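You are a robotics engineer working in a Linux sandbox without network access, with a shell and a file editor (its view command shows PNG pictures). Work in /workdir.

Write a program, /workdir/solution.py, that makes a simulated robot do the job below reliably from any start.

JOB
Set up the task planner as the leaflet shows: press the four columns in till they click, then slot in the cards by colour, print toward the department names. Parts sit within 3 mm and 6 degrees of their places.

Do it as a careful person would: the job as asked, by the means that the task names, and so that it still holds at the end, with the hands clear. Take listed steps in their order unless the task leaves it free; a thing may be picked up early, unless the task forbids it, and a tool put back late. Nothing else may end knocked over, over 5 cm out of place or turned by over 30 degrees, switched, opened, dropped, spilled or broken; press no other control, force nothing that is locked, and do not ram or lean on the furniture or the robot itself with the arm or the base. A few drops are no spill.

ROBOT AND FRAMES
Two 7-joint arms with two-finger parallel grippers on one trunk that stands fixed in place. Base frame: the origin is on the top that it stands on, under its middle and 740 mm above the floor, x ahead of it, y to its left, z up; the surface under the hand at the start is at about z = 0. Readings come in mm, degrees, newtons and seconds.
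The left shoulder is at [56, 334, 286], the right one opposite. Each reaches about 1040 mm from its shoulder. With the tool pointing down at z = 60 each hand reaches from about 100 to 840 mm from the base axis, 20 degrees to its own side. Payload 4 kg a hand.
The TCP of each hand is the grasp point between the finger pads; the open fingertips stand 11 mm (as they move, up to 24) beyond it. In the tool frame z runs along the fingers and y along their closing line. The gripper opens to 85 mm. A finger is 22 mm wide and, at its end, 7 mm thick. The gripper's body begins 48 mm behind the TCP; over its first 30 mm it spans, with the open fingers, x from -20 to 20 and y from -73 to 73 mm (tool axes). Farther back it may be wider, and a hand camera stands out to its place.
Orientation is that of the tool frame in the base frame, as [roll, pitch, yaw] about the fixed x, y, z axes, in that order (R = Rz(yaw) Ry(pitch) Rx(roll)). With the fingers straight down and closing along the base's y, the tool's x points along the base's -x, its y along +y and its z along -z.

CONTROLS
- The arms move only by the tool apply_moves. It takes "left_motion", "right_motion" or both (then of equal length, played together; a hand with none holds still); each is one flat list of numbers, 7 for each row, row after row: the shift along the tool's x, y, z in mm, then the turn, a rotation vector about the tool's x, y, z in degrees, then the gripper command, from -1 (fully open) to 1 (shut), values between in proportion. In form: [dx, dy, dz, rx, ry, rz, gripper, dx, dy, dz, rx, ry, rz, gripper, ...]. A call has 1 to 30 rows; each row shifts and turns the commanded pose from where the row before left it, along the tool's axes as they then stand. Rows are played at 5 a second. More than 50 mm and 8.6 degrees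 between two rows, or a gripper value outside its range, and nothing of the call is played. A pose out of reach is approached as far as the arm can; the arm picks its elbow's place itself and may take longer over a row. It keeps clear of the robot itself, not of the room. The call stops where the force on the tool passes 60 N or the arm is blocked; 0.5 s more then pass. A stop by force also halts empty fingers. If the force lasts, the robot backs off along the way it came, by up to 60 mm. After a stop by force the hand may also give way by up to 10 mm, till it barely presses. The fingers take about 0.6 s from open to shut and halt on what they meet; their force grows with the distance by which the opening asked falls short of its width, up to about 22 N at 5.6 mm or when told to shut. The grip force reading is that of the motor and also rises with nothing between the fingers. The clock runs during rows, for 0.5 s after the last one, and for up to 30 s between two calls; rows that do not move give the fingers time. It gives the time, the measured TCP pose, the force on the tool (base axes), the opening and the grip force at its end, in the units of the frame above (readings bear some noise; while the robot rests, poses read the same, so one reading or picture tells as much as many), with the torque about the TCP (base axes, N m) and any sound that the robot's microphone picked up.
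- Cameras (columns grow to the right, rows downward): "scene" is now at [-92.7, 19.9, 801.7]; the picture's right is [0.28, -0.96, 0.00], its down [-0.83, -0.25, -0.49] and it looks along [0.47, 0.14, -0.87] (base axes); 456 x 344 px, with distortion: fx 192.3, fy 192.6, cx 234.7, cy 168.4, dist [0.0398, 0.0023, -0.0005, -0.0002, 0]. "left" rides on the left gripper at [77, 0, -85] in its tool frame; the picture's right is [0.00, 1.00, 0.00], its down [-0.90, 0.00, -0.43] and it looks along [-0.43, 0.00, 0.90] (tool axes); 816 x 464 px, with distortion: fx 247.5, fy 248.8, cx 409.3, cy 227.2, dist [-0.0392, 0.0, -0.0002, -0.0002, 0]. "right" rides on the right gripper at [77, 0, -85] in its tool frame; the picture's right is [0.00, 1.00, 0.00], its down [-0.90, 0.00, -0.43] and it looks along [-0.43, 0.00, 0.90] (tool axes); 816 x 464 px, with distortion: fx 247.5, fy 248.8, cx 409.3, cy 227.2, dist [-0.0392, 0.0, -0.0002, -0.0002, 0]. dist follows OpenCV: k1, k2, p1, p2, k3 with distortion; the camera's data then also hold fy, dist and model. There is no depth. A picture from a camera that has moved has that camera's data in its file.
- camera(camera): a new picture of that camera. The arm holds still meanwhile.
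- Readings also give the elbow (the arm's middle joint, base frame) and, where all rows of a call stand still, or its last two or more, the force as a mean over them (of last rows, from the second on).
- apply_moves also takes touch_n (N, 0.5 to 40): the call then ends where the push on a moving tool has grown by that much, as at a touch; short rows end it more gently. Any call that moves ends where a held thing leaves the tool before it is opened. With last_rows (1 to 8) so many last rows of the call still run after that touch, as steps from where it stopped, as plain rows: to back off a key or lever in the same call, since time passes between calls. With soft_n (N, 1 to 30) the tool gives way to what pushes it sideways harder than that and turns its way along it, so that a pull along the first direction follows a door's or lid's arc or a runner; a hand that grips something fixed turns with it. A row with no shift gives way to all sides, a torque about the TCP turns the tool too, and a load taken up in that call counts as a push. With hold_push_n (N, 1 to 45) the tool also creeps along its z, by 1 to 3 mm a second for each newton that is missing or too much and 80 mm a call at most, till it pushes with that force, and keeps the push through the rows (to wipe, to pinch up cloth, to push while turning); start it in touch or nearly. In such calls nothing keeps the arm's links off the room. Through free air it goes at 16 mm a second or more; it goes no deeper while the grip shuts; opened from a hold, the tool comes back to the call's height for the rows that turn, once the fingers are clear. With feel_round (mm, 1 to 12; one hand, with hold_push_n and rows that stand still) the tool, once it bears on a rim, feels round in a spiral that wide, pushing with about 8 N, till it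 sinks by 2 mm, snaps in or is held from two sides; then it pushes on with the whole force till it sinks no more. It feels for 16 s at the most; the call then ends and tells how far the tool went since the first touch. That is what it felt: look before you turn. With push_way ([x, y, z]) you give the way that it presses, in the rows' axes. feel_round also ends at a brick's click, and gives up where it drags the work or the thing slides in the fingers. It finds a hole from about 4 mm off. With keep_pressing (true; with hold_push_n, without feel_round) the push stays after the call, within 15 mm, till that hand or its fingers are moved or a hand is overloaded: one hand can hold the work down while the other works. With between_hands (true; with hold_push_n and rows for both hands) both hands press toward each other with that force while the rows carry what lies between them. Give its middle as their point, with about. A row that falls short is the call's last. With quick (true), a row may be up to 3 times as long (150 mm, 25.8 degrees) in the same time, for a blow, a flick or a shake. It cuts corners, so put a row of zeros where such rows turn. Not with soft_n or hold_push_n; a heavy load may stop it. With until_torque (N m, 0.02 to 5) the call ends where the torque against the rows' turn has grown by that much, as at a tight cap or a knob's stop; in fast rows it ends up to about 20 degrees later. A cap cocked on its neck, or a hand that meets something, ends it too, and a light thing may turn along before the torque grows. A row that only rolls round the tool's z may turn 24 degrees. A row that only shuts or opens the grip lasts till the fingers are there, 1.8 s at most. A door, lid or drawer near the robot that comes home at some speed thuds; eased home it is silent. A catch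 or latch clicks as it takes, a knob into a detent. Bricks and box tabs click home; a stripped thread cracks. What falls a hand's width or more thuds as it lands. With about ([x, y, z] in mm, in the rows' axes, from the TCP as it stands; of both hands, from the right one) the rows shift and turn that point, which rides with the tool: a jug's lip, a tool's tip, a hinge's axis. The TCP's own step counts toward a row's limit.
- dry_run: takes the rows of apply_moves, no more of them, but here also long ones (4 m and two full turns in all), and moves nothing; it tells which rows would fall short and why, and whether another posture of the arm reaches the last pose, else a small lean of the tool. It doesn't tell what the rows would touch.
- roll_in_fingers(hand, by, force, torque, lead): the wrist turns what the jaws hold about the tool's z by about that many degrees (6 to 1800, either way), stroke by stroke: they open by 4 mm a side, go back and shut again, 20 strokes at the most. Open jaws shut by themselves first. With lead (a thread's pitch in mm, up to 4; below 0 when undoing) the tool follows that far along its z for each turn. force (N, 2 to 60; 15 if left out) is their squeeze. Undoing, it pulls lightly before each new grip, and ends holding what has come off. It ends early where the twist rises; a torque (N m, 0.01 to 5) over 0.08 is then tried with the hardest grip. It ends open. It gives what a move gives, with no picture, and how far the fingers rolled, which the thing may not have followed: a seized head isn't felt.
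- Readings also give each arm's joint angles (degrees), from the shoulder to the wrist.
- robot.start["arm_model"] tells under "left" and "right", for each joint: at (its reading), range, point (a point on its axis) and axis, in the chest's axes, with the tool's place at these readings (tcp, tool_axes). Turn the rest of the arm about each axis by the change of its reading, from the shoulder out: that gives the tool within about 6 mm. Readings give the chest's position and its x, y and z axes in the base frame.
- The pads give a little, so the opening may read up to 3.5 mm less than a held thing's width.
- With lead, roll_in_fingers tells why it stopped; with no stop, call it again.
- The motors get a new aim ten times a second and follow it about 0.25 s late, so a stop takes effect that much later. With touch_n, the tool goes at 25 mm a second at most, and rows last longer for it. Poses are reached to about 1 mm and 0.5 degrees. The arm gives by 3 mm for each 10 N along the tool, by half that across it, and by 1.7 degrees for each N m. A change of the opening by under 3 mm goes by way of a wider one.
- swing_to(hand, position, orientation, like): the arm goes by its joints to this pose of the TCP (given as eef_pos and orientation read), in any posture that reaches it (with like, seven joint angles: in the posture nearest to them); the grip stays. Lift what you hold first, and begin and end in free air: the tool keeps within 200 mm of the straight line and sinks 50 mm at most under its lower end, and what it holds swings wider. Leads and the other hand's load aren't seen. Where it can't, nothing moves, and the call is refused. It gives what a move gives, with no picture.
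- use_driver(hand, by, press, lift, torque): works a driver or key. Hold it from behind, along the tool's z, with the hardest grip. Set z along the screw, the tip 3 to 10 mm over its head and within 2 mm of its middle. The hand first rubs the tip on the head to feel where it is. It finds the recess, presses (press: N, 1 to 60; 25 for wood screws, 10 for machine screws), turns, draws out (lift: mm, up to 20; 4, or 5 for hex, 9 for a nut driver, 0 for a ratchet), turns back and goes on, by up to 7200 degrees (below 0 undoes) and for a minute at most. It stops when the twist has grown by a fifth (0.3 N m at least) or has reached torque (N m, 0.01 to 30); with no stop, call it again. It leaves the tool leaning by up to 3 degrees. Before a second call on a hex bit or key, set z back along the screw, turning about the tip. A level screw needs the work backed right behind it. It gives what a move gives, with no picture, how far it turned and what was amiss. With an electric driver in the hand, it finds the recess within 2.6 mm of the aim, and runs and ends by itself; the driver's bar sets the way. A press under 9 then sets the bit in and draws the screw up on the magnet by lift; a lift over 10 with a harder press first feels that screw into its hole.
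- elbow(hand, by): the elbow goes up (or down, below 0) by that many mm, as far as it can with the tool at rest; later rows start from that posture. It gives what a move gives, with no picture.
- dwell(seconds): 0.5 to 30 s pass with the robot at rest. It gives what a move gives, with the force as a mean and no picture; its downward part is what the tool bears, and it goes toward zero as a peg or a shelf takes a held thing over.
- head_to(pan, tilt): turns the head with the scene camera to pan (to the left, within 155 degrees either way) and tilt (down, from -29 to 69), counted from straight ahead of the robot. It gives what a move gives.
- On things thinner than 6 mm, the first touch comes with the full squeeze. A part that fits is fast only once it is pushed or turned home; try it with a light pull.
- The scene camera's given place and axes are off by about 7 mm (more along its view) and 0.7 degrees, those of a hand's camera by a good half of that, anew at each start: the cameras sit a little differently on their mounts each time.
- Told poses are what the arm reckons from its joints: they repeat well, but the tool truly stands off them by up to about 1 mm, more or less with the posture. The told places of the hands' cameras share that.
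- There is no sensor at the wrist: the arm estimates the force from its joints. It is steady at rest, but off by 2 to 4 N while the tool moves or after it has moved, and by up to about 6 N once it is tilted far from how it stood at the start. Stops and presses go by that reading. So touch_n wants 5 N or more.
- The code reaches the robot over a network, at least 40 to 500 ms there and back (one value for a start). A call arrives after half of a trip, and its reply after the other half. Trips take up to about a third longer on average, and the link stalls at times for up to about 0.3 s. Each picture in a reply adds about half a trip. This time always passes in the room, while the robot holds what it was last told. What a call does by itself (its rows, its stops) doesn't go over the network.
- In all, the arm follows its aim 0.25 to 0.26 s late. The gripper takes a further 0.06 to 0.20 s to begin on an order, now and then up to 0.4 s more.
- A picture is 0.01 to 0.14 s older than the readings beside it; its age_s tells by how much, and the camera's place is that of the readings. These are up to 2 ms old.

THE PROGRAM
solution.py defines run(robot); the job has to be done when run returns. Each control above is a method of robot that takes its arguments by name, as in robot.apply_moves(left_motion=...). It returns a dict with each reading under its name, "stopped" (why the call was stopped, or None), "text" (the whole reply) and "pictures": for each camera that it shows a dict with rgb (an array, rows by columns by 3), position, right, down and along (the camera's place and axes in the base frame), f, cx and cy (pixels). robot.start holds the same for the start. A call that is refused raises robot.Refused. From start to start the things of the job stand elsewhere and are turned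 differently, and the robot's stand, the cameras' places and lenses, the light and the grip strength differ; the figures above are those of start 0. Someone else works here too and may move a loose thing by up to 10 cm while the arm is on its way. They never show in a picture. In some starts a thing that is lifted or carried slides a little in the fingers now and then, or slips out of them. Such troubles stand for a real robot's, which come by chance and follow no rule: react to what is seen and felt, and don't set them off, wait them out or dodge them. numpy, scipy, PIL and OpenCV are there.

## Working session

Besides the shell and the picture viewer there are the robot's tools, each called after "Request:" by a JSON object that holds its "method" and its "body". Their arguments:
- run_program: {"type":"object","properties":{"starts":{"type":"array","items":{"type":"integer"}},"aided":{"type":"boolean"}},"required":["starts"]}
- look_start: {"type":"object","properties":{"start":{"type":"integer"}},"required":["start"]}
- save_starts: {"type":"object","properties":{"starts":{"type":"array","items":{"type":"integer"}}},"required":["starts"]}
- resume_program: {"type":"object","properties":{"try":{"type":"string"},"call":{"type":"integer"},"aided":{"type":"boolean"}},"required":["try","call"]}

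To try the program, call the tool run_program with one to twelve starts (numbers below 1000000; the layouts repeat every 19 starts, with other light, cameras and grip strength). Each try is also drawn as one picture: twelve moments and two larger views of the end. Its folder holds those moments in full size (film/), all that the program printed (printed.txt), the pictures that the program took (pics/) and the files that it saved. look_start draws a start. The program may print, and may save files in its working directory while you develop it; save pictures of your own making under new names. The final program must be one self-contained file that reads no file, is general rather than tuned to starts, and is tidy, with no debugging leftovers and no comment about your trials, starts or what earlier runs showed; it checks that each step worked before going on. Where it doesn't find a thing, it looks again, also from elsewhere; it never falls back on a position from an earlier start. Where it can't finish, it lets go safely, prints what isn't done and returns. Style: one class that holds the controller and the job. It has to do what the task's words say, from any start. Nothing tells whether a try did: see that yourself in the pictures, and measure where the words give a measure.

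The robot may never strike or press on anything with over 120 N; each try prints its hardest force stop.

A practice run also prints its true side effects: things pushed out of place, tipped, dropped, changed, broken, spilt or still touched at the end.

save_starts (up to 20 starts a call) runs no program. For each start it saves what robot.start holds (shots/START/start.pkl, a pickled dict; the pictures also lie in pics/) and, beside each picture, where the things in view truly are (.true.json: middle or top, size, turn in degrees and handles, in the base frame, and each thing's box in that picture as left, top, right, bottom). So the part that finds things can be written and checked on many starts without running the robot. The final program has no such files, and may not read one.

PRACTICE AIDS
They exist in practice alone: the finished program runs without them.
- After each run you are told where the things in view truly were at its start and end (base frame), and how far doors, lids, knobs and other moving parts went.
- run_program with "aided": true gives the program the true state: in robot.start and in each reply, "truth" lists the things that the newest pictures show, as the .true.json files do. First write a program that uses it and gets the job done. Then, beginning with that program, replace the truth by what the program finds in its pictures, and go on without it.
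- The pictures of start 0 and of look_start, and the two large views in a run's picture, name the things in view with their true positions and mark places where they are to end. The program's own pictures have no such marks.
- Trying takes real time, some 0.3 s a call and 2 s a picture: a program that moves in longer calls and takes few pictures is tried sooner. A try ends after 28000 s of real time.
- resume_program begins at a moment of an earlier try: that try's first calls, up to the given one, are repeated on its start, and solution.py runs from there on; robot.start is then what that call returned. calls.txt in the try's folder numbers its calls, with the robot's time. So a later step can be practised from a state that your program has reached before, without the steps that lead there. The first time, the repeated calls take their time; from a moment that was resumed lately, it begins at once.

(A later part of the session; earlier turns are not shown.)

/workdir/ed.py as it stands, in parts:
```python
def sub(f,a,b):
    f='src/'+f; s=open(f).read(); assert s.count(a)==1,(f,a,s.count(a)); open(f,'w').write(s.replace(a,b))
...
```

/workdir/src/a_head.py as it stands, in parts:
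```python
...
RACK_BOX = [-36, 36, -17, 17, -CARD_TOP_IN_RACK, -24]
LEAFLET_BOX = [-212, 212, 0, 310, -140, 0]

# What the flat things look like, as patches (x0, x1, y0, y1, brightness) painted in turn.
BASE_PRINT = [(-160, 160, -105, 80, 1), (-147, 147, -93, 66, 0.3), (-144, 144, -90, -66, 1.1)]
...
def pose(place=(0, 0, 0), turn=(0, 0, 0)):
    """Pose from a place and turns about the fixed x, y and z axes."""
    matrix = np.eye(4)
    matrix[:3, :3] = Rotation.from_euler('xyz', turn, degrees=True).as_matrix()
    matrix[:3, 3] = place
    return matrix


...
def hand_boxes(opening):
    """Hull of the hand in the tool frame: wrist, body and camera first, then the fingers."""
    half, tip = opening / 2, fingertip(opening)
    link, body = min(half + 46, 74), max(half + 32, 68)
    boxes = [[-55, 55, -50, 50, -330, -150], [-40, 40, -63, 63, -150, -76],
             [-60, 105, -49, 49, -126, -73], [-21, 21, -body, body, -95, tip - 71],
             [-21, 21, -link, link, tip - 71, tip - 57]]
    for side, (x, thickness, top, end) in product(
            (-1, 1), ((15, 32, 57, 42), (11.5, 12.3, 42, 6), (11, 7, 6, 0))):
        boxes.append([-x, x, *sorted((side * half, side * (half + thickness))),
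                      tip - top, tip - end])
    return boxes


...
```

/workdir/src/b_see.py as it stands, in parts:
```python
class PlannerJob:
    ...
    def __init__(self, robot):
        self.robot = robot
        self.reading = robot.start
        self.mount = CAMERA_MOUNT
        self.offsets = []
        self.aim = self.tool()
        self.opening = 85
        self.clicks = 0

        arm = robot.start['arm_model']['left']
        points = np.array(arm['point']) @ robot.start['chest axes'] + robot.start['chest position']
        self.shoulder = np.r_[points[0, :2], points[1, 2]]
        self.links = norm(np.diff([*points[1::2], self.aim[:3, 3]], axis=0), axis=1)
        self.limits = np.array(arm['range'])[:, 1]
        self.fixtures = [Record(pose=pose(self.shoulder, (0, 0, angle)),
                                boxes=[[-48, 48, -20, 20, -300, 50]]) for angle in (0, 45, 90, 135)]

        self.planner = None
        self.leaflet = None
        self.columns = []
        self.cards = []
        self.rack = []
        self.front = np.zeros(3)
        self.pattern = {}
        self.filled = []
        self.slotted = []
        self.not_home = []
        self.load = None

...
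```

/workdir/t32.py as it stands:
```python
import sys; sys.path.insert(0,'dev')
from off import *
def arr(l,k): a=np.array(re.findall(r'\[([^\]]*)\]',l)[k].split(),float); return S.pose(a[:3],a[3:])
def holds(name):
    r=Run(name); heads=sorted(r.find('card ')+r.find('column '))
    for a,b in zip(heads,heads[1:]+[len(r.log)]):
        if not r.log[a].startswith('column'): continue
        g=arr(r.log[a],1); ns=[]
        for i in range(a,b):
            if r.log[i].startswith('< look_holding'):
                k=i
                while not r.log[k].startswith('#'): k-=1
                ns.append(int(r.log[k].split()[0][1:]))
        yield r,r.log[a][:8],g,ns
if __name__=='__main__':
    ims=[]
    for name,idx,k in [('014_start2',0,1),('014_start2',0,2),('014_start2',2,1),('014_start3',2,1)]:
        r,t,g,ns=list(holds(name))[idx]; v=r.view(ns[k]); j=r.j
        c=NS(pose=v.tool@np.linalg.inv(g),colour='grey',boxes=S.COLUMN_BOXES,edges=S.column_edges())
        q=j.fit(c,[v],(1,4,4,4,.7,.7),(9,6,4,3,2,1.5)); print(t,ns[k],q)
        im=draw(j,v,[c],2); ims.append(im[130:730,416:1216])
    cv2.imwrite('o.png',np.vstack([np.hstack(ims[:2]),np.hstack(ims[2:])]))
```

```bash
cd /workdir && cat src/c_move.py
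```

```text
    # ---------------------------------------------------------------- the arm and its way

    def offset(self):
        """Mean shift from the told place of the tool to the place that its camera tells."""
        return np.mean(self.offsets, axis=0) if self.offsets else np.zeros(3)

    def tool(self):
        return pose(self.reading['left_eef_pos'] + self.offset(), self.reading['left_orientation'])

    def tool_at(self, joints):
        """Tool pose for joint angles, by an arm model without the small sideways offsets."""
        upper = Rotation.from_euler('ZYZ', joints[:3] * (-1, 1, 1), degrees=True)
        lower = upper * Rotation.from_euler('y', joints[3], degrees=True)
        hand = lower * Rotation.from_euler('ZYZ', joints[4:] + (0, 0, 180), degrees=True)
        frame = pose(self.shoulder + self.links @ [link.apply(Z) for link in (upper, lower, hand)])
        frame[:3, :3] = hand.as_matrix()
        return frame

    def posture(self, frame):
        """Return the easiest joint angles for a tool pose and their strain, infinite if none do."""
        upper, lower, hand = self.links
        wrist = frame[:3, 3] - hand * frame[:3, 2] - self.shoulder
        bend = np.arccos(np.clip((wrist @ wrist - upper ** 2 - lower ** 2) / (2 * upper * lower), -1, 1))
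        swivel = np.radians(np.arange(-80, 81, 5))
        out, side = lower * np.sin(bend) * np.array([np.cos(swivel), np.sin(swivel)])
        reach = np.sqrt((wrist[:2] @ wrist[:2] - side ** 2).clip(0))
        arm = np.c_[np.arctan2(wrist[1], wrist[0]) - np.arctan2(side, reach),
                    np.arctan2(reach, wrist[2]) - np.arctan2(out, upper + lower * np.cos(bend)), swivel]
        elbow = Rotation.from_euler('ZYZ', arm) * Rotation.from_euler('y', bend)
        rest = (elbow.inv() * Rotation.from_matrix(frame[:3, :3] * (-1, -1, 1))).as_euler('ZYZ')
        joints = np.degrees(np.c_[arm * (-1, 1, 1), np.full(len(arm), bend), rest])
        spare = self.limits - abs(joints)
        strain = (abs(joints[:, 2] + 10) / 20 + (50 - spare[:, 6]).clip(0) / 7
                  + (8 - spare[:, 3]).clip(0) + (20 - spare[:, 5]).clip(0) / 3)
        strain[(spare < (25, 5, 5, 1.5, 15, 5, 15)).any(1) | (reach < 40) | (bend < 0.5)] = np.inf
        return joints[strain.argmin()], strain.min()

    def bodies(self, frame, opening=None):
        """Poses and boxes of the hand and what it holds, with the tool at a frame."""
        hand = frame, hand_boxes(self.reading['left_opening'] if opening is None else opening)
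        return [hand, (frame @ self.load.in_hand, self.load.boxes)] if self.load else [hand]

    def clearance(self, bodies):
        """Least distance from the bodies to the table and to the known things."""
        gaps = [self.lowest(bodies)]
        for thing, (frame, boxes) in product(self.things(), bodies):
            if distance(frame, thing.pose) < abs(np.array(thing.boxes)).max() * 1.5 + 200:
                gaps.append(gap(frame, boxes, thing.pose, thing.boxes))
        return min(gaps)

    @staticmethod
    def lowest(bodies):
        return min((frame[2, 3] + (np.reshape(boxes, (-1, 3, 2)) * frame[2, :3, None]).min(2).sum(1)).min()
                   for frame, boxes in bodies)

    def note(self, reading):
        """Keep the readings of a call, count the catches that hold, and notice a lost load."""
        self.reading = reading
        heard = str(reading.get('heard'))
        self.clicks += heard.count('snap') - heard.count('pop')
        if self.load and reading['left_opening'] < 0.85 * self.load.width - 0.7:
            self.load = None

    def move(self, goal, step=40, rest=0, touch=None):
        """Move straight to a pose in rows of step mm; tell whether nothing stopped the hand."""
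        start = self.aim
        shift, turn = goal[:3, 3] - start[:3, 3], turn_between(start, goal)
        count = int(np.ceil(max(1, norm(shift) / step, norm(turn) / min(8, step))))
        grip = 1 - self.opening / 42.5
        rows = [[*Rotation.from_rotvec(-turn * row / count, degrees=True).apply(
            shift @ start[:3, :3] / count), *turn / count, grip] for row in range(count)]
        rows += [[0] * 6 + [grip]] * rest
        guard = {'touch_n': touch} if touch else {}
        for first in range(0, len(rows), 30):
            self.note(self.robot.apply_moves(
                left_motion=np.ravel(rows[first:first + 30]).tolist(), **guard))
            if self.reading['stopped']:
                self.aim = self.tool()
                if "row's line" in self.reading['text']:
                    share = (self.aim[:3, 3] - start[:3, 3]) @ shift / (shift @ shift + 1e-9)
                    self.aim = pose(share * shift) @ start
                return False
        self.aim = goal
        return distance(self.tool(), goal) < 5

    def settle(self, goal):
        """Move to a pose slowly and take out what the arm stays short of it."""
        self.move(goal, step=8, rest=2)
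        if 0.5 < distance(self.tool(), goal) < 5:
            self.aim = pose(self.tool()[:3, 3] - goal[:3, 3]) @ goal
            self.move(goal, rest=1)
        return distance(self.tool(), goal) < 5

    def set_fingers(self, opening):
        self.opening = opening
        self.move(self.aim, rest=3)

    def perch(self, frame, height):
        """Return the pose above a frame at which the hand and its load are at least height up."""
        return raised(frame, max(0, height - self.lowest(self.bodies(frame))))

    def can_swing(self, first, last):
        """Tell whether the way by the joints between two postures stays high and clear."""
        error = self.aim[:3, 3] - self.tool_at(np.array(self.reading['left_joint angles']))[:3, 3]
        frames = [pose((1 - share) * error) @ self.tool_at(first + share * (last - first))
                  for share in np.linspace(0, 1, 25)]
        floor = min(frames[0][2, 3], frames[-1][2, 3]) - 28
        return all(frame[2, 3] > floor and self.lowest(self.bodies(frame)) > TRAVEL_HEIGHT - 8
                   for frame in frames) and all(self.clearance(self.bodies(frame)) > 12
                                                for frame in frames[1:])

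    def swing_hand(self, hand, frame, joints):
        angles = Rotation.from_matrix(frame[:3, :3]).as_euler('xyz', degrees=True)
        try:
            self.note(self.robot.swing_to(hand=hand, position=frame[:3, 3].tolist(),
                                          orientation=angles.tolist(), like=joints.tolist()))
        except self.robot.Refused:
            return False
        return not self.reading['stopped']

    def swing(self, goal):
        """Go to a pose by the joints, if need be by way of an upright posture of the arm."""
        now, (target, strain) = np.array(self.reading['left_joint angles']), self.posture(goal)
        if np.isinf(strain):
            return False
        azimuth, *_, roll = (now + target) / 2
        ways = [[(self.tool_at(via), via)] for via in (
            np.array([azimuth, upper, 0, elbow, 0, 180 - upper - elbow, roll])
            for upper, elbow in ((0, 115), (10, 105), (-5, 105), (5, 90)))]
        for way in [[], *ways]:
            postures = [now, *(joints for _, joints in way), target]
            if all(map(self.can_swing, postures, postures[1:])):
                for frame, joints in [*way, (goal, target)]:
                    if not self.swing_hand('left', pose(-self.offset()) @ frame, joints):
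                        self.aim = self.tool()
                        return False
                self.aim = goal
                return True
        return False

    def travel(self, goal):
        """Bring the hand to a pose over the top of the work; tell whether it got there."""
        if norm((goal - self.aim)[:2, 3]) < 12 and norm(turn_between(self.aim, goal)) < 10:
            return self.move(goal, step=20, rest=1)
        for extra, least in ((0, 0), (35, 0), (35, 260), (90, 260), (160, 300)):
            ends = []
            for frame in (self.aim, goal):
                high = self.perch(frame, TRAVEL_HEIGHT + extra)
                outward = high[:3, 3] - self.shoulder
                away = max(0, least - norm(outward[:2])) * direction(bearing(outward))
                ends.append([high, pose(away) @ high])
            for frame in ends[0]:
                if distance(frame, self.aim) > 1:
                    self.move(frame, step=25)
            if self.swing(ends[1][1]):
                return ((distance(ends[1][0], self.aim) < 1 or self.move(ends[1][0], step=25))
                        and self.move(goal, step=25, rest=1))
        return False

    def look_at(self, target, heading, lean=12, away=350):
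        """Look at a point with the camera leaning off the vertical; return the views obtained."""
        for turn, farther in product((0, 25, -25, 50, -50), (0, 40, 90)):
            sight = np.sin(np.radians(lean)) * direction(heading + turn) - np.cos(np.radians(lean)) * Z
            frame = (pointing_down(target - (away + farther) * sight, heading + turn, lean - 12)
                     @ pose(-CAMERA_MOUNT[:3, 3]))
            bodies = self.bodies(frame)
            if (self.posture(frame)[1] < 12 and self.clearance(bodies) > 25
                    and self.lowest(bodies) > TRAVEL_HEIGHT - 10 and self.travel(frame)):
                return [self.look()]
        return []

    def search(self, find, views, middle, what):
        """Try find on the views, adding views from ever farther round a point till it succeeds."""
        views = list(views)
        for count in range(14):
            if views and find(views):
                return
            angle = 137.5 * count
            views += self.look_at(middle * (1, 1, 0) + 60 * count ** 0.5 * direction(angle), angle + 180)
        raise RuntimeError(f'{what} not found')

    def park(self):
        """Draw both hands back from the leaflet and put the right one out of the way."""
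        hand = pose(self.reading['right_eef_pos'], self.reading['right_orientation'])
        shoulder = self.shoulder * (1, -1, 0)
        for angle in (bearing(hand[:3, 3] - shoulder), -55):
            turn = angle - bearing(hand[:3, 3] - shoulder)
            goal = pose(turn=(0, 0, turn)) @ hand
            goal[:3, 3] = shoulder + 310 * direction(angle) + 380 * Z
            self.swing_hand('right', goal, self.reading['right_joint angles'] + turn * np.eye(7)[0])
            hand = pose(self.reading['right_eef_pos'], self.reading['right_orientation'])
        self.fixtures.append(Record(pose=hand, boxes=hand_boxes(85)))
        self.move(pose((340 - self.aim[0, 3], 0, max(0, 290 - self.aim[2, 3]))) @ self.aim)
```

```bash
cd /workdir && cat src/d_job.py; cat src/z_dev.py
```

```text
    # ---------------------------------------------------------------- looking round

    def survey(self):
        """Find the base, calibrate the camera on it, and find the leaflet, cards and columns."""
        views = [view for y in range(700, -200, -170) for view in self.look_at((290, y, 0), 90)]
        self.search(self.find_base, views, np.array([300, 250, 0]), 'base')
        middle = self.planner.pose[:3, 3]
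        self.search(self.find_leaflet, views, middle, 'leaflet')
        for _ in range(3):
            close = [view for heading in (90, 180, 270, 0)
                     for view in self.look_at(self.planner.pose[:3, 3], heading, 15, 255)]
            if self.calibrate(close):
                break
            self.locate_planner()
        else:
            raise RuntimeError('the camera could not be calibrated on the base')
        views += close
        self.search(self.find_rack, views, middle - 300 * Y, 'card rack')
        self.study_leaflet(views)
        self.search(self.find_columns, views, middle + 330 * Y, 'four columns')

    def study_leaflet(self, views):
        """Read the leaflet and find its cards, from several places if the two don't tally."""
        for turn, away in ((0, 260), (15, 220), (-15, 300), (0, 340)):
            sheet = self.leaflet.pose
            close = self.look_at(carry(sheet, LEAFLET_CARDS.mean((0, 1))),
                                 bearing(sheet[:, 0]) + 90 + turn, 45, away)
            if close and self.find_leaflet(close + views[:6]):
                self.read_leaflet(close[0])
                self.locate_cards()
                if Counter(self.pattern.values()) == Counter(card.colour for card in self.cards):
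                    return
        raise RuntimeError('the leaflet and the cards in the rack do not tally')

    def locate_planner(self):
        self.search(self.find_base, [], self.planner.pose[:3, 3], 'base')

    def locate_columns(self):
        middle = np.mean([column.pose[:3, 3] for column in self.columns], axis=0)
        self.search(self.find_columns, [], middle, 'loose columns')

    def locate_cards(self):
        """Look at the rack from all sides until the cards that are still needed have been found."""
        needed = Counter(self.pattern[slot] for slot in self.open_slots())
        views = []
        for turn in (0, 20, -20):
            middle = np.median([place.pose[:3, 3] for place in self.rack], axis=0)
            across = bearing(self.rack[0].pose[:, 1]) + turn
            for heading, lean in ((90, 12), (0, 42), (270, 12), (180, 42)):
                views += self.look_at(middle, across + heading, lean, 225)
            self.find_cards(views)
            if not needed - Counter(card.colour for card in self.cards):
                return

    # ---------------------------------------------------------------- picking and placing

    def effort(self, frame, opening, margin):
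        """Strain of coming down to a tool pose; infinite if the hand or the arm can't."""
        strain = max(self.posture(raised(frame, height))[1] for height in (-5, TRAVEL_HEIGHT))
        if np.isinf(strain):
            return strain
        hand = hand_boxes(opening)
        room = min(self.clearance([(raised(frame, height), hand)]) for height in (0, 25, 60))
        return strain + max(0, 6 - room) / 2 if room > margin else np.inf

    def plan(self, things, seats, grasps, spare):
        """Share the things out among the seats; return (effort, thing, grasp) for each seat."""
        width, grasps = things[0].width, sorted(grasps, key=lambda grasp: grasp[0])

        @cache
        def picking(thing, way):
            return grasps[way][0] + self.effort(things[thing].pose @ grasps[way][1], width + 14, 3)

        @cache
        def placing(seat, way):
            return self.effort(self.planner.pose @ seats[seat] @ grasps[way][1], width + spare, 1)

        efforts = np.full((len(seats), len(things)), np.inf)
        ways = np.zeros(efforts.shape, int)
        for (seat, thing), (way, (cost, _)) in product(np.ndindex(efforts.shape), enumerate(grasps)):
            least = efforts[seat, thing]
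            if cost < least and picking(thing, way) < least:
                if picking(thing, way) + placing(seat, way) < least:
                    efforts[seat, thing], ways[seat, thing] = picking(thing, way) + placing(seat, way), way
        plans = [(np.inf, None, None)] * len(seats)
        for seat, thing in zip(*linear_sum_assignment(efforts.clip(0, 1000) ** 2)):
            if np.isfinite(efforts[seat, thing]):
                plans[seat] = efforts[seat, thing], things[thing], grasps[ways[seat, thing]][1]
        return plans

    def sight(self, thing, grasp):
        """Bring the open hand over a column or card; tell whether it is seen there."""
        self.set_fingers(thing.width + 16)
        if thing.colour == 'grey':
            heights, spread = (90, 50), (6, 6, 3, 3, 3, 4)
        else:
            heights, spread = (36,), (0.2, 5, 0.1, 0.1, 0.1, 1)
        return all(self.travel(raised(thing.pose @ grasp, height))
                   and self.fit(thing, [self.look()], spread, (7, 4, 3, 2)) > 0.55
                   for height in heights)

    def pick(self, thing, grasp):
        """Grip a thing that the hand stands over and lift it; tell whether it is held."""
        goal, is_column = thing.pose @ grasp, thing.colour == 'grey'
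        self.settle(raised(goal, 45 if is_column else 25))
        if self.move(goal, step=4, touch=8):
            self.set_fingers(0)
            if -0.06 * thing.width - 0.9 < self.reading['left_opening'] - thing.width < 2:
                self.load = Record(**vars(thing), thing=thing, in_hand=inv(grasp))
                self.load.edges = held_column_edges() if is_column else held_card_edges()
            else:
                self.set_fingers(thing.width + 16)
        self.move(raised(goal, 50), step=8)
        return self.load is not None

    def take(self, thing, grasp):
        """Pick a thing up, a second time if it slips out; tell whether it is held."""
        return any(self.sight(thing, grasp) and self.pick(thing, grasp) for _ in range(2))

    def look_holding(self):
        """Take a picture, and find in it how the load now sits in the hand."""
        view, load, best = self.look(), self.load, 0.5
        if load.colour == 'grey':
            spread, slips = (1, 4, 4, 4, 0.7, 0.7), product((0, 7, 14), (0, -5, 5))
        else:
            spread, slips = (0.01, 1, 0.01, 0.01, 0.01, 0.01), [(0, 0)]
        for load.pose in [raised(view.tool @ pose(turn=(0, turn, 0)) @ load.in_hand, -slide)
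                          for slide, turn in slips]:
            share = self.fit(load, [view], spread, (9, 6, 4, 3, 2, 1.5))
            if share > best:
                best, load.in_hand = share, inv(view.tool) @ load.pose
        load.pose = view.tool @ load.in_hand
        return view

    def over(self, seat, height):
        """Tool pose that holds the load at a height above a seat of the planner."""
        return raised(self.planner.pose @ seat @ inv(self.load.in_hand), height)

    def planner_in_place(self, view):
        """Correct the place of the planner from a view, or else look for it afresh."""
        if self.fit(self.planner, [view], (5, 5, 1, 0.1, 0.1, 2), (6, 4, 2, 1.5)) > 0.55:
            return True
        self.locate_planner()
        return False

    def line_up(self, seat, height):
        """Bring the load to a height above a seat, looking on the way; tell whether it is there."""
        if distance(self.aim, self.over(seat, height)) > 12:
            if not (self.travel(self.perch(self.over(seat, height), TRAVEL_HEIGHT)) and self.load
                    and self.planner_in_place(self.look_holding())):
                return False
            if not self.move(self.over(seat, height), step=5, rest=2, touch=8):
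                self.move(raised(self.aim, 12), step=6, rest=2)
        return bool(self.load) and self.planner_in_place(self.look_holding())

    def insert(self, seat, rim, end, force, nudges):
        """Lower the load past the rim of a seat to an end height; tell whether it went in.

        Where it catches, it is lifted, looked at again and tried at the next of the nudges.
        """
        for x, y in nudges:
            if not any(self.load and self.line_up(seat, rim + 18) for _ in range(3)):
                break
            clicks, floor = self.clicks, self.over(seat, 0)[2, 3]
            start, goal = (self.over(seat @ pose((x, y, 0)), height) for height in (rim + 12, end))
            self.settle(start)
            self.move(goal, step=1.5, touch=force)
            self.log('short', round(self.tool()[2, 3] - floor, 1), self.clicks)
            if self.load and (self.tool()[2, 3] - floor < 0.7 * rim - 2 or self.clicks > clicks):
                return True
            self.move(raised(start, 6), step=6, rest=2)
        return False

    def release(self, spare, aside=(0, 0, 0)):
        """Open the fingers just clear of the load and draw them away upward."""
        self.opening, self.load = self.load.width + spare, None
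        self.move(pose(aside) @ self.aim, rest=3)
        self.move(raised(self.aim, 30), step=8)

    def put_back(self):
        """Set the load, if there is one, down where it came from."""
        if self.load:
            home = self.load.thing.pose @ inv(self.load.in_hand)
            if self.travel(raised(home, 50)) and self.load:
                self.settle(raised(home, 45))
                self.move(raised(home, -10), step=2, touch=6)
        if self.load:
            self.release(8)

    def press(self, top, grasp, force):
        """Push down with the shut fingers on a spot of the planner; tell whether it is at its height."""
        spot = raised(self.planner.pose @ top @ pose(-3 * Y) @ grasp, CARD_GRIP)
        self.opening = 0
        if not self.travel(raised(spot, 28)):
            return False
        touched = not self.move(raised(spot, -10), step=2, touch=force)
        height = self.tool()[2, 3] - spot[2, 3]
        self.log('pressed', round(height, 1), touched, self.clicks)
        self.move(raised(spot, 40), step=10)
        return touched and -5 < height < 1.5

    def press_at(self, top, force):
        """Go to a spot of the planner, make sure of its place and press on it."""
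        grasp = min(card_grasps(), key=lambda way: way[0] + self.effort(
            raised(self.planner.pose @ top @ way[1], CARD_GRIP + 5), 0, 1))[1]
        self.set_fingers(0)
        for _ in range(3):
            if (self.travel(self.perch(self.planner.pose @ top @ grasp, TRAVEL_HEIGHT + 10))
                    and self.planner_in_place(self.look())):
                return self.press(top, grasp, force)
        return False

    def add_to_planner(self, thing, seat):
        self.planner.boxes += shifted(thing.boxes, seat[:3, 3])
        if thing.colour == 'grey':
            self.planner.edges = np.vstack([self.planner.edges, np.c_[carry(seat, thing.edges[:, :3]),
                                                                      thing.edges[:, 3:]]])
        self.columns = [column for column in self.columns if column is not thing]
        self.cards = [card for card in self.cards if card is not thing]

    # ---------------------------------------------------------------- the job

    def next_column(self, grasps):
        """Choose the pocket to fill next, the hardest first, with its column and grasp."""
        pockets = [pocket for pocket in range(4) if pocket not in self.filled]
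        plans = self.plan(self.columns, [column_seat(pocket) for pocket in pockets], grasps, 4)
        options = [(effort + 4 * any(abs(pocket - other) == 1 for other in self.filled),
                    pocket, column, grasp)
                   for pocket, (effort, column, grasp) in zip(pockets, plans) if column]
        if not options:
            raise RuntimeError('no way to grip a column and reach its pocket')
        return max(options, key=lambda option: option[0])[1:]

    def set_column(self):
        """Bring one more column into a pocket, with another grasp each time that it fails."""
        grasps = column_grasps()
        for _ in range(8):
            pocket, column, grasp = self.next_column(grasps)
            seat = column_seat(pocket)
            self.log('column', pocket, column.pose, grasp)
            if self.take(column, grasp):
                if self.insert(seat, 8, -10, 14, COLUMN_NUDGES):
                    away = (pocket - 1 in self.filled) - (pocket + 1 in self.filled)
                    self.release(3.6, 0.8 * away * self.planner.pose[:3, 0])
                    self.add_to_planner(column, seat)
                    self.filled.append(pocket)
                    return
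                self.put_back()
                self.locate_planner()
            grasps = [way for way in grasps if way[1] is not grasp]
            self.locate_columns()
        raise RuntimeError('a column would not go in')

    def latch_columns(self, each=False):
        """Press on the columns in turn till all four have been heard to hold."""
        for (row, force), pocket in product(((2, 10), (1, 14), (2, 20)), self.filled):
            if self.clicks < 4 or (each and force == 10):
                empty = (pocket, row) not in self.slotted
                self.press_at(raised(card_seat(pocket, row), -CARD_HEAD * empty), force)
        self.clicks = min(self.clicks, 4)

    def next_card(self, slot, grasps):
        """Choose card and grasp for a slot so that the others of its colour can be placed too."""
        colour = self.pattern[slot]
        slots = [other for other in self.open_slots() if self.pattern[other] == colour]
        cards = [card for card in self.cards if card.colour == colour]
        if not cards:
            return None, None
        seats = [raised(card_seat(*other), 16) for other in slots]
        return self.plan(cards, seats, grasps, 6)[slots.index(slot)][1:]

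    def set_card(self, slot):
        """Bring a card's tongue into its slot, let it slide down and press it home."""
        seat, grasps = card_seat(*slot), card_grasps()
        for _ in range(5):
            card, grasp = self.next_card(slot, grasps)
            self.log('card', slot, card and card.pose, grasp)
            if not card:
                return
            if self.take(card, grasp):
                if self.insert(seat, CARD_LENGTH - CARD_HEAD, 18, 6, CARD_NUDGES):
                    self.release(6)
                    self.add_to_planner(card, seat)
                    self.slotted.append(slot)
                    if not (self.press(seat, grasp, 8) or self.press_at(seat, 12)):
                        self.not_home.append(slot)
                    return
                self.put_back()
                self.locate_planner()
            grasps = [way for way in grasps if way[1] is not grasp]
            self.locate_cards()

    def assemble(self):
        while len(self.filled) < 4:
            self.set_column()
        self.latch_columns(each=not self.slotted)
        for slot in self.open_slots():
            clicks = self.clicks
            self.set_card(slot)
            if self.clicks < clicks:
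                self.latch_columns()
        self.latch_columns()

    def work(self):
        self.park()
        self.survey()
        self.assemble()

    def report(self):
        faults = [f'no column in pocket {pocket + 1}' for pocket in range(4) if pocket not in self.filled]
        if self.clicks < len(self.filled):
            faults.append('not every column was heard to click')
        if not self.pattern:
            faults.append('no cards slotted in')
        for fault, slots in (('no card', self.open_slots()), ('card not home', self.not_home)):
            faults += [f'{fault} in column {pocket + 1}, row {row + 1}' for pocket, row in slots]
        print('Not done: ' + '; '.join(faults) if faults else 'The planner is set up.')

    def run(self):
        try:
            self.work()
        except (RuntimeError, self.robot.Refused) as trouble:
            print('Stopped:', trouble)
        self.put_back()
        self.move(self.perch(self.aim, 220), step=25)
        self.report()


def run(robot):
    PlannerJob(robot).run()


# ---- dev logging
import pickle as _pk, time as _tm, traceback as _tb
np.set_printoptions(suppress=True, precision=1, linewidth=250)
_LOG = []; _REC = []
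def _fmt(a):
    if isinstance(a, np.ndarray) and a.shape == (4, 4):
        return str(np.r_[a[:3, 3], Rotation.from_matrix(a[:3, :3]).as_euler('xyz', degrees=True)])
    return f'{a:.2f}' if isinstance(a, float) else str(a)
def _log(*a): _LOG.append(' '.join(map(_fmt, a)))
class _Proxy:
    def __init__(s, r): s.r = r; s.start = r.start; s.Refused = r.Refused; s.n = 0
    def __getattr__(s, name):
        def f(**k):
            s.n += 1
            try: r = getattr(s.r, name)(**k)
            except s.Refused as e:
                _log(f'#{s.n}', name, 'REFUSED', str(e)[:300]); _REC.append((name, k, str(e))); raise
            _REC.append((name, k, {a: ({c: {x: y for x, y in p.items() if x != 'rgb'} for c, p in b.items()} if a == 'pictures' else b) for a, b in r.items()}))
            if 't' in r and 'left_eef_pos' in r:
                _log(f'#{s.n}', name[:5], len(k.get('left_motion', [])) // 7, k.get('touch_n', ''), 't', r['t'], np.r_[r['left_eef_pos']], 'F', np.r_[r['left_contact_force']], 'o', r['left_opening'],
                     ('J ' + str(np.round(r['left_joint angles']).astype(int))) if name == 'swing_to' else '', ('HEARD ' + str(r['heard'])) if r.get('heard') else '', ('STOP ' + str(r['stopped'])[:110]) if r['stopped'] else '')
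            else: _log(f'#{s.n}', name, r['text'][:200] if name == 'dry_run' else '')
            return r
        return f
def _wrap(name, show):
    f = getattr(PlannerJob, name)
    def g(self, *a, **k):
        before = a[0].pose if name == 'fit' else None
        if not show and name != 'fit': _log('>', name)
        r = f(self, *a, **k)
        if name == 'fit': _log('   fit', 'planner' if a[0] is self.planner else a[0].colour, float(r), inv(before) @ a[0].pose)
        elif show: _log('<', name, *show(self, a, r))
        return r
    setattr(PlannerJob, name, g)
PlannerJob.log = staticmethod(_log)
for _n in ('fit', 'locate_cards', 'locate_columns', 'locate_planner', 'put_back', 'release', 'press_at'): _wrap(_n, None)
for _n in ('sight', 'pick', 'insert', 'find_base'): _wrap(_n, lambda s, a, r: [r])
_wrap('calibrate', lambda s, a, r: [r, inv(CAMERA_MOUNT) @ s.mount, s.planner.pose])
_wrap('find_leaflet', lambda s, a, r: [r, s.leaflet and s.leaflet.pose])
_wrap('read_leaflet', lambda s, a, r: [' '.join(''.join(s.pattern.get((p, r), '-')[0] for p in range(4)) for r in (3, 2, 1, 0))])
_wrap('find_cards', lambda s, a, r: [len(s.cards), ' '.join(f'{c.colour[0]}{bearing(c.pose[:, 0]):.0f}' for c in s.cards)])
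_wrap('find_columns', lambda s, a, r: [r, *(c.pose for c in s.columns)])
_wrap('look_holding', lambda s, a, r: [inv(s.load.in_hand)])
_STATES = {}
def _snap(name):
    f = getattr(PlannerJob, name)
    def g(self, *a):
        _STATES[self.robot.n] = _pk.dumps({k: v for k, v in vars(self).items() if k not in ('robot', 'reading')}); _log('STATE', self.robot.n)
        return f(self, *a)
    setattr(PlannerJob, name, g)
for _n in ('set_column', 'set_card'): _snap(_n)
_RESUME = None
def run(robot):
    t = _tm.time()
    if _RESUME:
        job = PlannerJob.__new__(PlannerJob); vars(job).update(_pk.loads(_RESUME)); job.robot = _Proxy(robot); job.reading = robot.start; job.work = job.assemble
    else: job = PlannerJob(_Proxy(robot))
    try: job.run()
    except Exception: print(_tb.format_exc()[-900:])
    n = lambda k: sum(k in l for l in _LOG)
    print('real', round(_tm.time() - t), 'sim', job.reading['t'], 'calls', job.robot.n, {k: n(k) for k in ('snap', 'pop', 'thud', 'left the tool', 'sight False', 'pick False', 'insert False', 'short', 'locate_', 'press_at', 'REFUSED') if n(k)})
    open('log.txt', 'w').write('\n'.join(_LOG) + '\n'); _pk.dump((robot.start, _REC), open('rec.pkl', 'wb')); _pk.dump(_STATES, open('states.pkl', 'wb'))
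```

View /workdir/o.png

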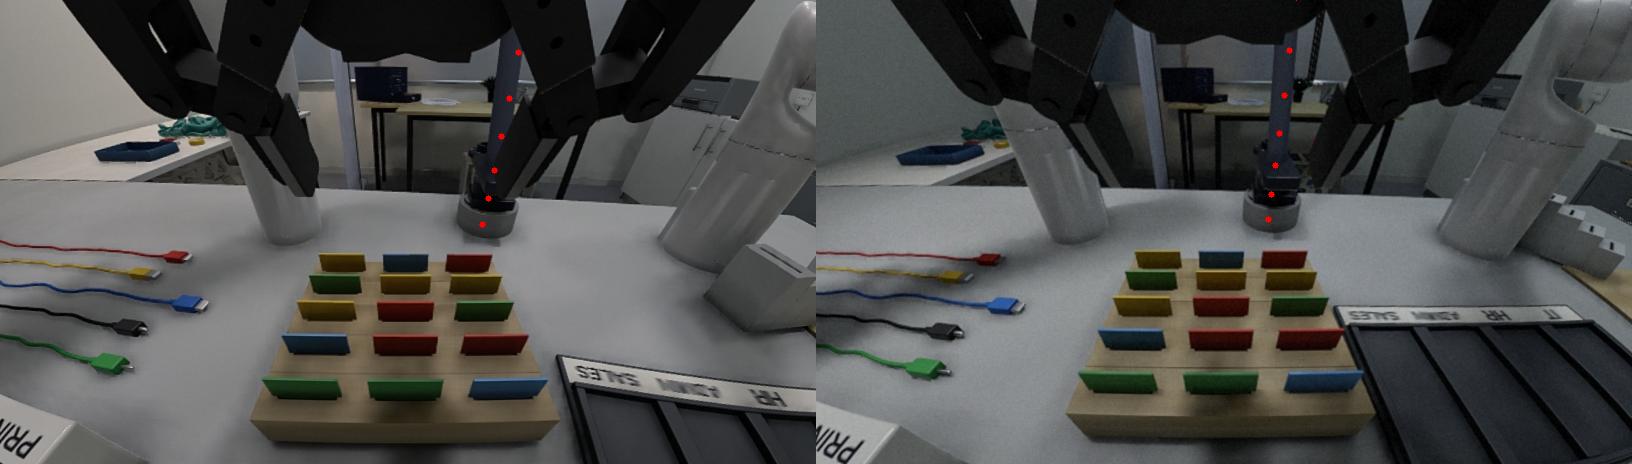

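```bash
cd /workdir && cat t41.py; cat ed.py; cat sm.sh; cat t38.py; ls runs | tail -30
```

```text
from t32 import *
ims=[]
for name in ['015_start5','015_start13']:
    r=Run(name); best=[]
    for n in r.cams[:40]:
        v=r.view(n); u=r.j.pixels(v,np.eye(4),np.array([[0,0,0.],[0,0,250.]]))
        if (u>(30,10)).all() and (u<(786,454)).all(): best.append((n,v,u))
    for n,v,u in best[:1]:
        im=v.rgb[...,::-1].copy()
        for z in range(0,500,50):
            p=r.j.pixels(v,np.eye(4),np.array([[0,0,float(z)]]))[0].astype(int); cv2.circle(im,tuple(p.tolist()),3,(0,0,255),-1)
        ims.append(im[::-1,::-1]); print(name,n,v.tool[:3,3])
cv2.imwrite('o.png',np.hstack(ims))
def sub(f,a,b):
    f='src/'+f; s=open(f).read(); assert s.count(a)==1,(f,a,s.count(a)); open(f,'w').write(s.replace(a,b))
def method(f,name,new):
    """replace a whole method"""
    import re
    f='src/'+f; s=open(f).read(); m=re.search(r'^    def '+name+r'\(.*?(?=^    def |^    @|^    # -----|^\S|\Z)',s,re.S|re.M); assert m,name
    tail=len(m.group(0))-len(m.group(0).rstrip('\n'))
    open(f,'w').write(s[:m.start()]+(new.strip('\n')+'\n'*tail if new.strip() else '')+s[m.end():])
for d in "$@"; do echo == $d; grep -E "HEARD|^short|^pressed|^column|^card|False|^> (locate|put|press)|left the tool|REFUSED" runs/$d/log.txt | sed -E 's/^#([0-9]+) .*HEARD ([a-z, ]*).*/#\1:\2/; s/^#([0-9]+) .*left the tool.*/#\1:LOST/; s/^#.*REFUSED.*/R/; s/^(column [0-9]).*\[.*\[[^]]* ([-0-9.]+) +([-0-9.]+) *\]/| \1 t\2/; s/^card \(([0-9]), ([0-9])\).* ([-0-9.]+) +([-0-9.]+) *\]/| c\1\2 t\3/; s/^short (\S+).*/s\1/; s/^pressed (\S+) (\S).*/p\1\2/; s/^[<>] //' | tr '\n' ' ' | sed 's/  */ /g; s/ t-\?0\.//g; s/0 / /g; s/0T/T/g'; echo; done
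import sys; sys.path.insert(0,'dev')
from off import *
for name in sys.argv[1:]:
    r=Run(name); out=[]; N=0
    for i in r.find('< pick'):
        n=int(r.log[i-1].split()[0][1:]); res=r.rec[n-2][2]
        if res['left_opening']>4: continue
        p0=np.array(res['left_eef_pos']); T=[t for t in res['truth'] if 'card' in t['name']]; N+=1
        def rel(res):
            P=S.pose(res['left_eef_pos'],res['left_orientation']); c=[t for t in res['truth'] if 'card' in t['name']]
            if not c: return None
            t=min(c,key=lambda t:np.linalg.norm(t['centre']-S.carry(P,(0,0,34.5)))); return S.carry(np.linalg.inv(P),t['centre']),t['tilt']
        last=rel(res)[0]; k=n; t0=res['t']
        while k<=len(r.rec):
            nm,kw,res=r.rec[k-1]
            if isinstance(res,dict) and 'left_eef_pos' in res:
                if res['left_opening']>4: break
                if res['left_opening']<1: out.append(f"LOST@{k-n}({res['t']-t0:.0f}s)"); break
                e=rel(res)
                if e and np.linalg.norm(e[0]-last)<20:
                    if np.linalg.norm(e[0]-last)>2.8: out.append(f"{k-n}{nm[0]}({res['t']-t0:.0f}s){(e[0]-last).round().astype(int).tolist()}r{e[1]}")
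                    last=e[0]
            k+=1
    print(name,N,' '.join(out))
006_start11
006_start12
006_start14
006_start2
006_start3
006_start5
006_start6
006_start7
006_start8
006_start9
007_start15
007_start16
007_start17
007_start18
008_start0
009_start0
010_start0
011_start0
012_start0
013_start0
014_start0
014_start1
014_start2
014_start3
014_start4
014_start5
015_start13
015_start15
015_start4
015_start5
```

```bash
cd /workdir && cat > e1.py <<'EOF'
from ed import *
sub('b_see.py', """boxes=[[-48, 48, -20, 20, -300, 50]]) for angle in (0, 45, 90, 135)]
""", """boxes=[[-48, 48, -20, 20, -300, 50]]) for angle in (0, 45, 90, 135)]
        self.fixtures.append(Record(pose=pose(), boxes=MAST_BOXES))
""")
sub('a_head.py', """LEAFLET_BOX = [-212, 212, 0, 310, -140, 0]
""", """LEAFLET_BOX = [-212, 212, 0, 310, -140, 0]
MAST_BOXES = [[-50, 50, -50, 50, 0, 110], [-120, 25, -30, 30, 110, 800]]
""")
sub('a_head.py', """             [-21, 21, -link, link, tip - 71, tip - 57]]
""", """             [-21, 21, -link, link, tip - 71, tip - 57], [-20, 20, -half, half, tip - 57, tip - 48]]
""")
EOF
python3 e1.py && sh mk.sh && cat t36.py && time python3 t36.py 2>&1 | tail -50
```

```text
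1231 solution.py
"""kinematic rehearsal of all carries"""
import sys; sys.path.insert(0,'dev')
from off import *
inv=np.linalg.inv
def gd(g):
    z=g[:3,2]; h=S.bearing(g[:,1])-90; return f"h{(round(h)+90)%360-90}t{np.degrees(np.arcsin(z@S.direction(h))):.0f}"
def rig(j):
    j.ev=[]; j.reading=dict(j.reading)
    def put(T,J): j.aim=T; j.reading.update({'left_joint angles':J,'left_eef_pos':T[:3,3],'left_orientation':S.Rotation.from_matrix(T[:3,:3]).as_euler('xyz',degrees=True),'stopped':None})
    def move(goal,**k):
        J,s=j.posture(goal); J0=np.array(j.reading['left_joint angles'])
        if np.isinf(s): j.ev.append('UNREACH')
        if abs(J[2]-J0[2])>60: j.ev.append('flip')
        put(goal,J); return True
    def swing_hand(hand,T,J): j.ev.append('s'); put(T,J); return True
    f=j.swing
    def swing(g):
        r=f(g)
        if not r: j.ev.append('x')
        return r
    j.move,j.swing_hand,j.swing=move,swing_hand,swing
    T=S.pointing_down((340,300,290),0); put(T,j.posture(T)[0])
def carry(j,thing,g,seat,h):
    j.ev=[]; j.reading['left_opening']=thing.width+16
    a=j.travel(S.raised(thing.pose@g,h)); j.move(thing.pose@g); j.reading['left_opening']=thing.width; j.load=NS(**vars(thing),thing=thing,in_hand=inv(g)); j.move(S.raised(j.aim,50)); j.ev.append('/')
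    b=j.travel(j.perch(j.over(seat,30),S.TRAVEL_HEIGHT)); j.move(j.over(seat,10)); j.load=None; j.move(S.raised(j.aim,30)); j.add_to_planner(thing,seat)
    e=''.join(j.ev); return ('' if e=='s/s' else ' '+e)+('' if a and b else ' FAIL')
for i in map(int,sys.argv[1:]) if sys.argv[1:] else range(19):
    j=job(i); j.mount,j.planner,j.leaflet,j.columns,j.cards,j.rack=pickle.load(open(f'data/state2_{i}.pkl','rb')); t=time.time(); rig(j)
    tr=pickle.load(open(f'data/s{i}.pkl','rb'))['truth']
    j.cards=[NS(pose=S.pose((*c['centre'][:2],65),(0,0,c['yaw'])),colour=c['name'].split()[0],boxes=S.CARD_BOXES,width=2) for c in tr if 'card' in c['name']]
    j.rack=[NS(pose=c.pose,boxes=[S.RACK_BOX]) for c in j.cards]
    j.pattern={(p,3-r):dict(r='red',y='yellow',b='blue',g='green')[c] for r,row in enumerate('rybg rrgy ybgg b-yr'.split()) for p,c in enumerate(row) if c!='-'}
    out=[]
    while j.columns:
        try: p,c,g=j.next_column(S.column_grasps())
        except RuntimeError as e: out.append('FAIL %s'%[xyyaw(c.pose).round() for c in j.columns]); break
        tip=g@[0,0,S.fingertip(56),1]
        out.append(f"p{p} {gd(g)} {tip[1]:.0f},{tip[2]:.0f}"+carry(j,c,g,S.column_seat(p),90)); j.filled.append(p)
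    print(i,' | '.join(out),round(time.time()-t),end=' || '); out=[]; t=time.time(); j.columns=[]
    for p in range(4):
        if p not in j.filled: j.planner.boxes+=S.shifted(S.COLUMN_BOXES,S.column_seat(p)[:3,3])
    for slot in sorted(j.pattern,key=lambda s:(-s[1],s[0])):
        c,g=j.next_card(slot,S.card_grasps())
        if not c: out.append(f"FAIL{slot}"); continue
        e=carry(j,c,g,S.card_seat(*slot),36); j.slotted.append(slot)
        if e: out.append(gd(g)+e)
    print('|'.join(out),round(time.time()-t),flush=True)
0 p3 h-90t20 13,51 | p2 h90t0 9,44 | p1 h90t5 9,44 | p0 h-90t0 9,44 3 || h180t0 s/ss|h0t0 s/ss|h0t0 ss/ss|h0t0 s/ss|h0t0 ss/ss|h0t20 s/ss 12
1 p3 h-90t10 9,44 | p2 h90t0 9,44 | p1 h90t5 9,44 | p0 h-90t0 9,44 2 || h0t0 s/ss|h180t0 s/ss|h0t0 ss/s|h0t0 ss/s 12
2 p3 h-90t30 28,56 | p2 h-90t0 9,44 ss/s | p1 h-90t0 9,44 | p0 h90t30 9,44 ss/ss 4 ||  6
3 p3 h90t20 9,44 s/ss | p2 h90t0 9,44 | p1 h-90t0 9,44 | p0 h-90t0 9,44 3 ||  6
4 p3 h90t35 9,44 s/ss | p2 h90t25 9,44 ss/ss | p1 h90t0 9,44 | p0 h90t-5 9,44 5 || h0t25 s/ss|h0t0 ss/s|h0t35 ss/ss|h0t-10 ss/s|h0t25 s/ss|h180t20 s/ss|h180t-45 ss/xss 19
5 p2 h90t-35 28,56 ss/xss | p3 h90t25 9,44 ss/ss | p1 h-90t0 9,44 | p0 h-90t0 9,44 6 ||  7
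6 p1 h-90t10 9,44 s/ss | p0 h-90t0 9,44 | p2 h90t0 9,44 | p3 h90t0 9,44 2 ||  15
7 p2 h-90t5 9,44 | p3 h-90t0 9,44 | p1 h90t0 9,44 | p0 h90t5 9,44 4 ||  9
8 p3 h90t25 9,44 | p2 h90t0 9,44 | p1 h90t10 9,44 | p0 h90t0 9,44 s/ss 3 || h0t0 ss/ss|h0t0 ss/ss|h0t0 ss/ss|h0t0 ss/ss|h0t10 s/ss|h180t0 s/ss|h180t0 ss/ss|h180t0 ss/s|h0t10 s/ss|h180t0 s/ss|h180t0 ss/s 20
9 p0 h-90t20 13,51 s/ss | p1 h-90t0 9,44 | p2 h90t5 9,44 | p3 h90t10 9,44 3 || h0t0 ss/ss 9
10 p0 h-90t15 9,44 | p2 h90t0 9,44 | p3 h90t0 9,44 2 ||  10
11 p1 h-90t30 28,56 | p0 h-90t0 9,44 | p2 h90t0 9,44 | p3 h90t25 9,44 3 ||  5
12 p2 h-90t25 13,51 | p1 h-90t0 9,44 | p3 h90t-5 9,44 | p0 h-90t0 9,44 3 ||  7
13 p3 h90t30 9,44 s/ss | p2 h-90t0 9,44 ss/s | p1 h-90t5 9,44 | p0 h-90t5 9,44 3 ||  12
14 p0 h-90t-5 9,44 | p1 h90t0 9,44 | p2 h90t10 9,44 | p3 h90t20 9,44 s/ss 2 ||  5
15 p1 h-90t5 9,44 | p2 h-90t0 9,44 | p3 h90t5 9,44 4 ||  11
16 p2 h-90t10 9,44 | p3 h-90t0 9,44 | p1 h90t0 9,44 | p0 h90t10 9,44 3 ||  7
17 p3 h-90t15 9,44 | p2 h90t0 9,44 | p1 h-90t0 9,44 | p0 h-90t5 9,44 4 || h180t0 s/ss|h180t0 ss/s|h180t0 s/ss|h0t0 ss/ss|h180t0 s/ss|h0t0 ss/ss|h0t0 ss/ss|h180t0 s/ss|h180t0 ss/s|h0t15 ss/ss 17
18 p2 h90t30 9,44 s/ss | p1 h90t0 9,44 ss/ss | p0 h-90t0 9,44 | p3 h90t0 9,44 2 ||  5
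real	4m14.642s
user	4m13.972s
sys	0m0.337s
```

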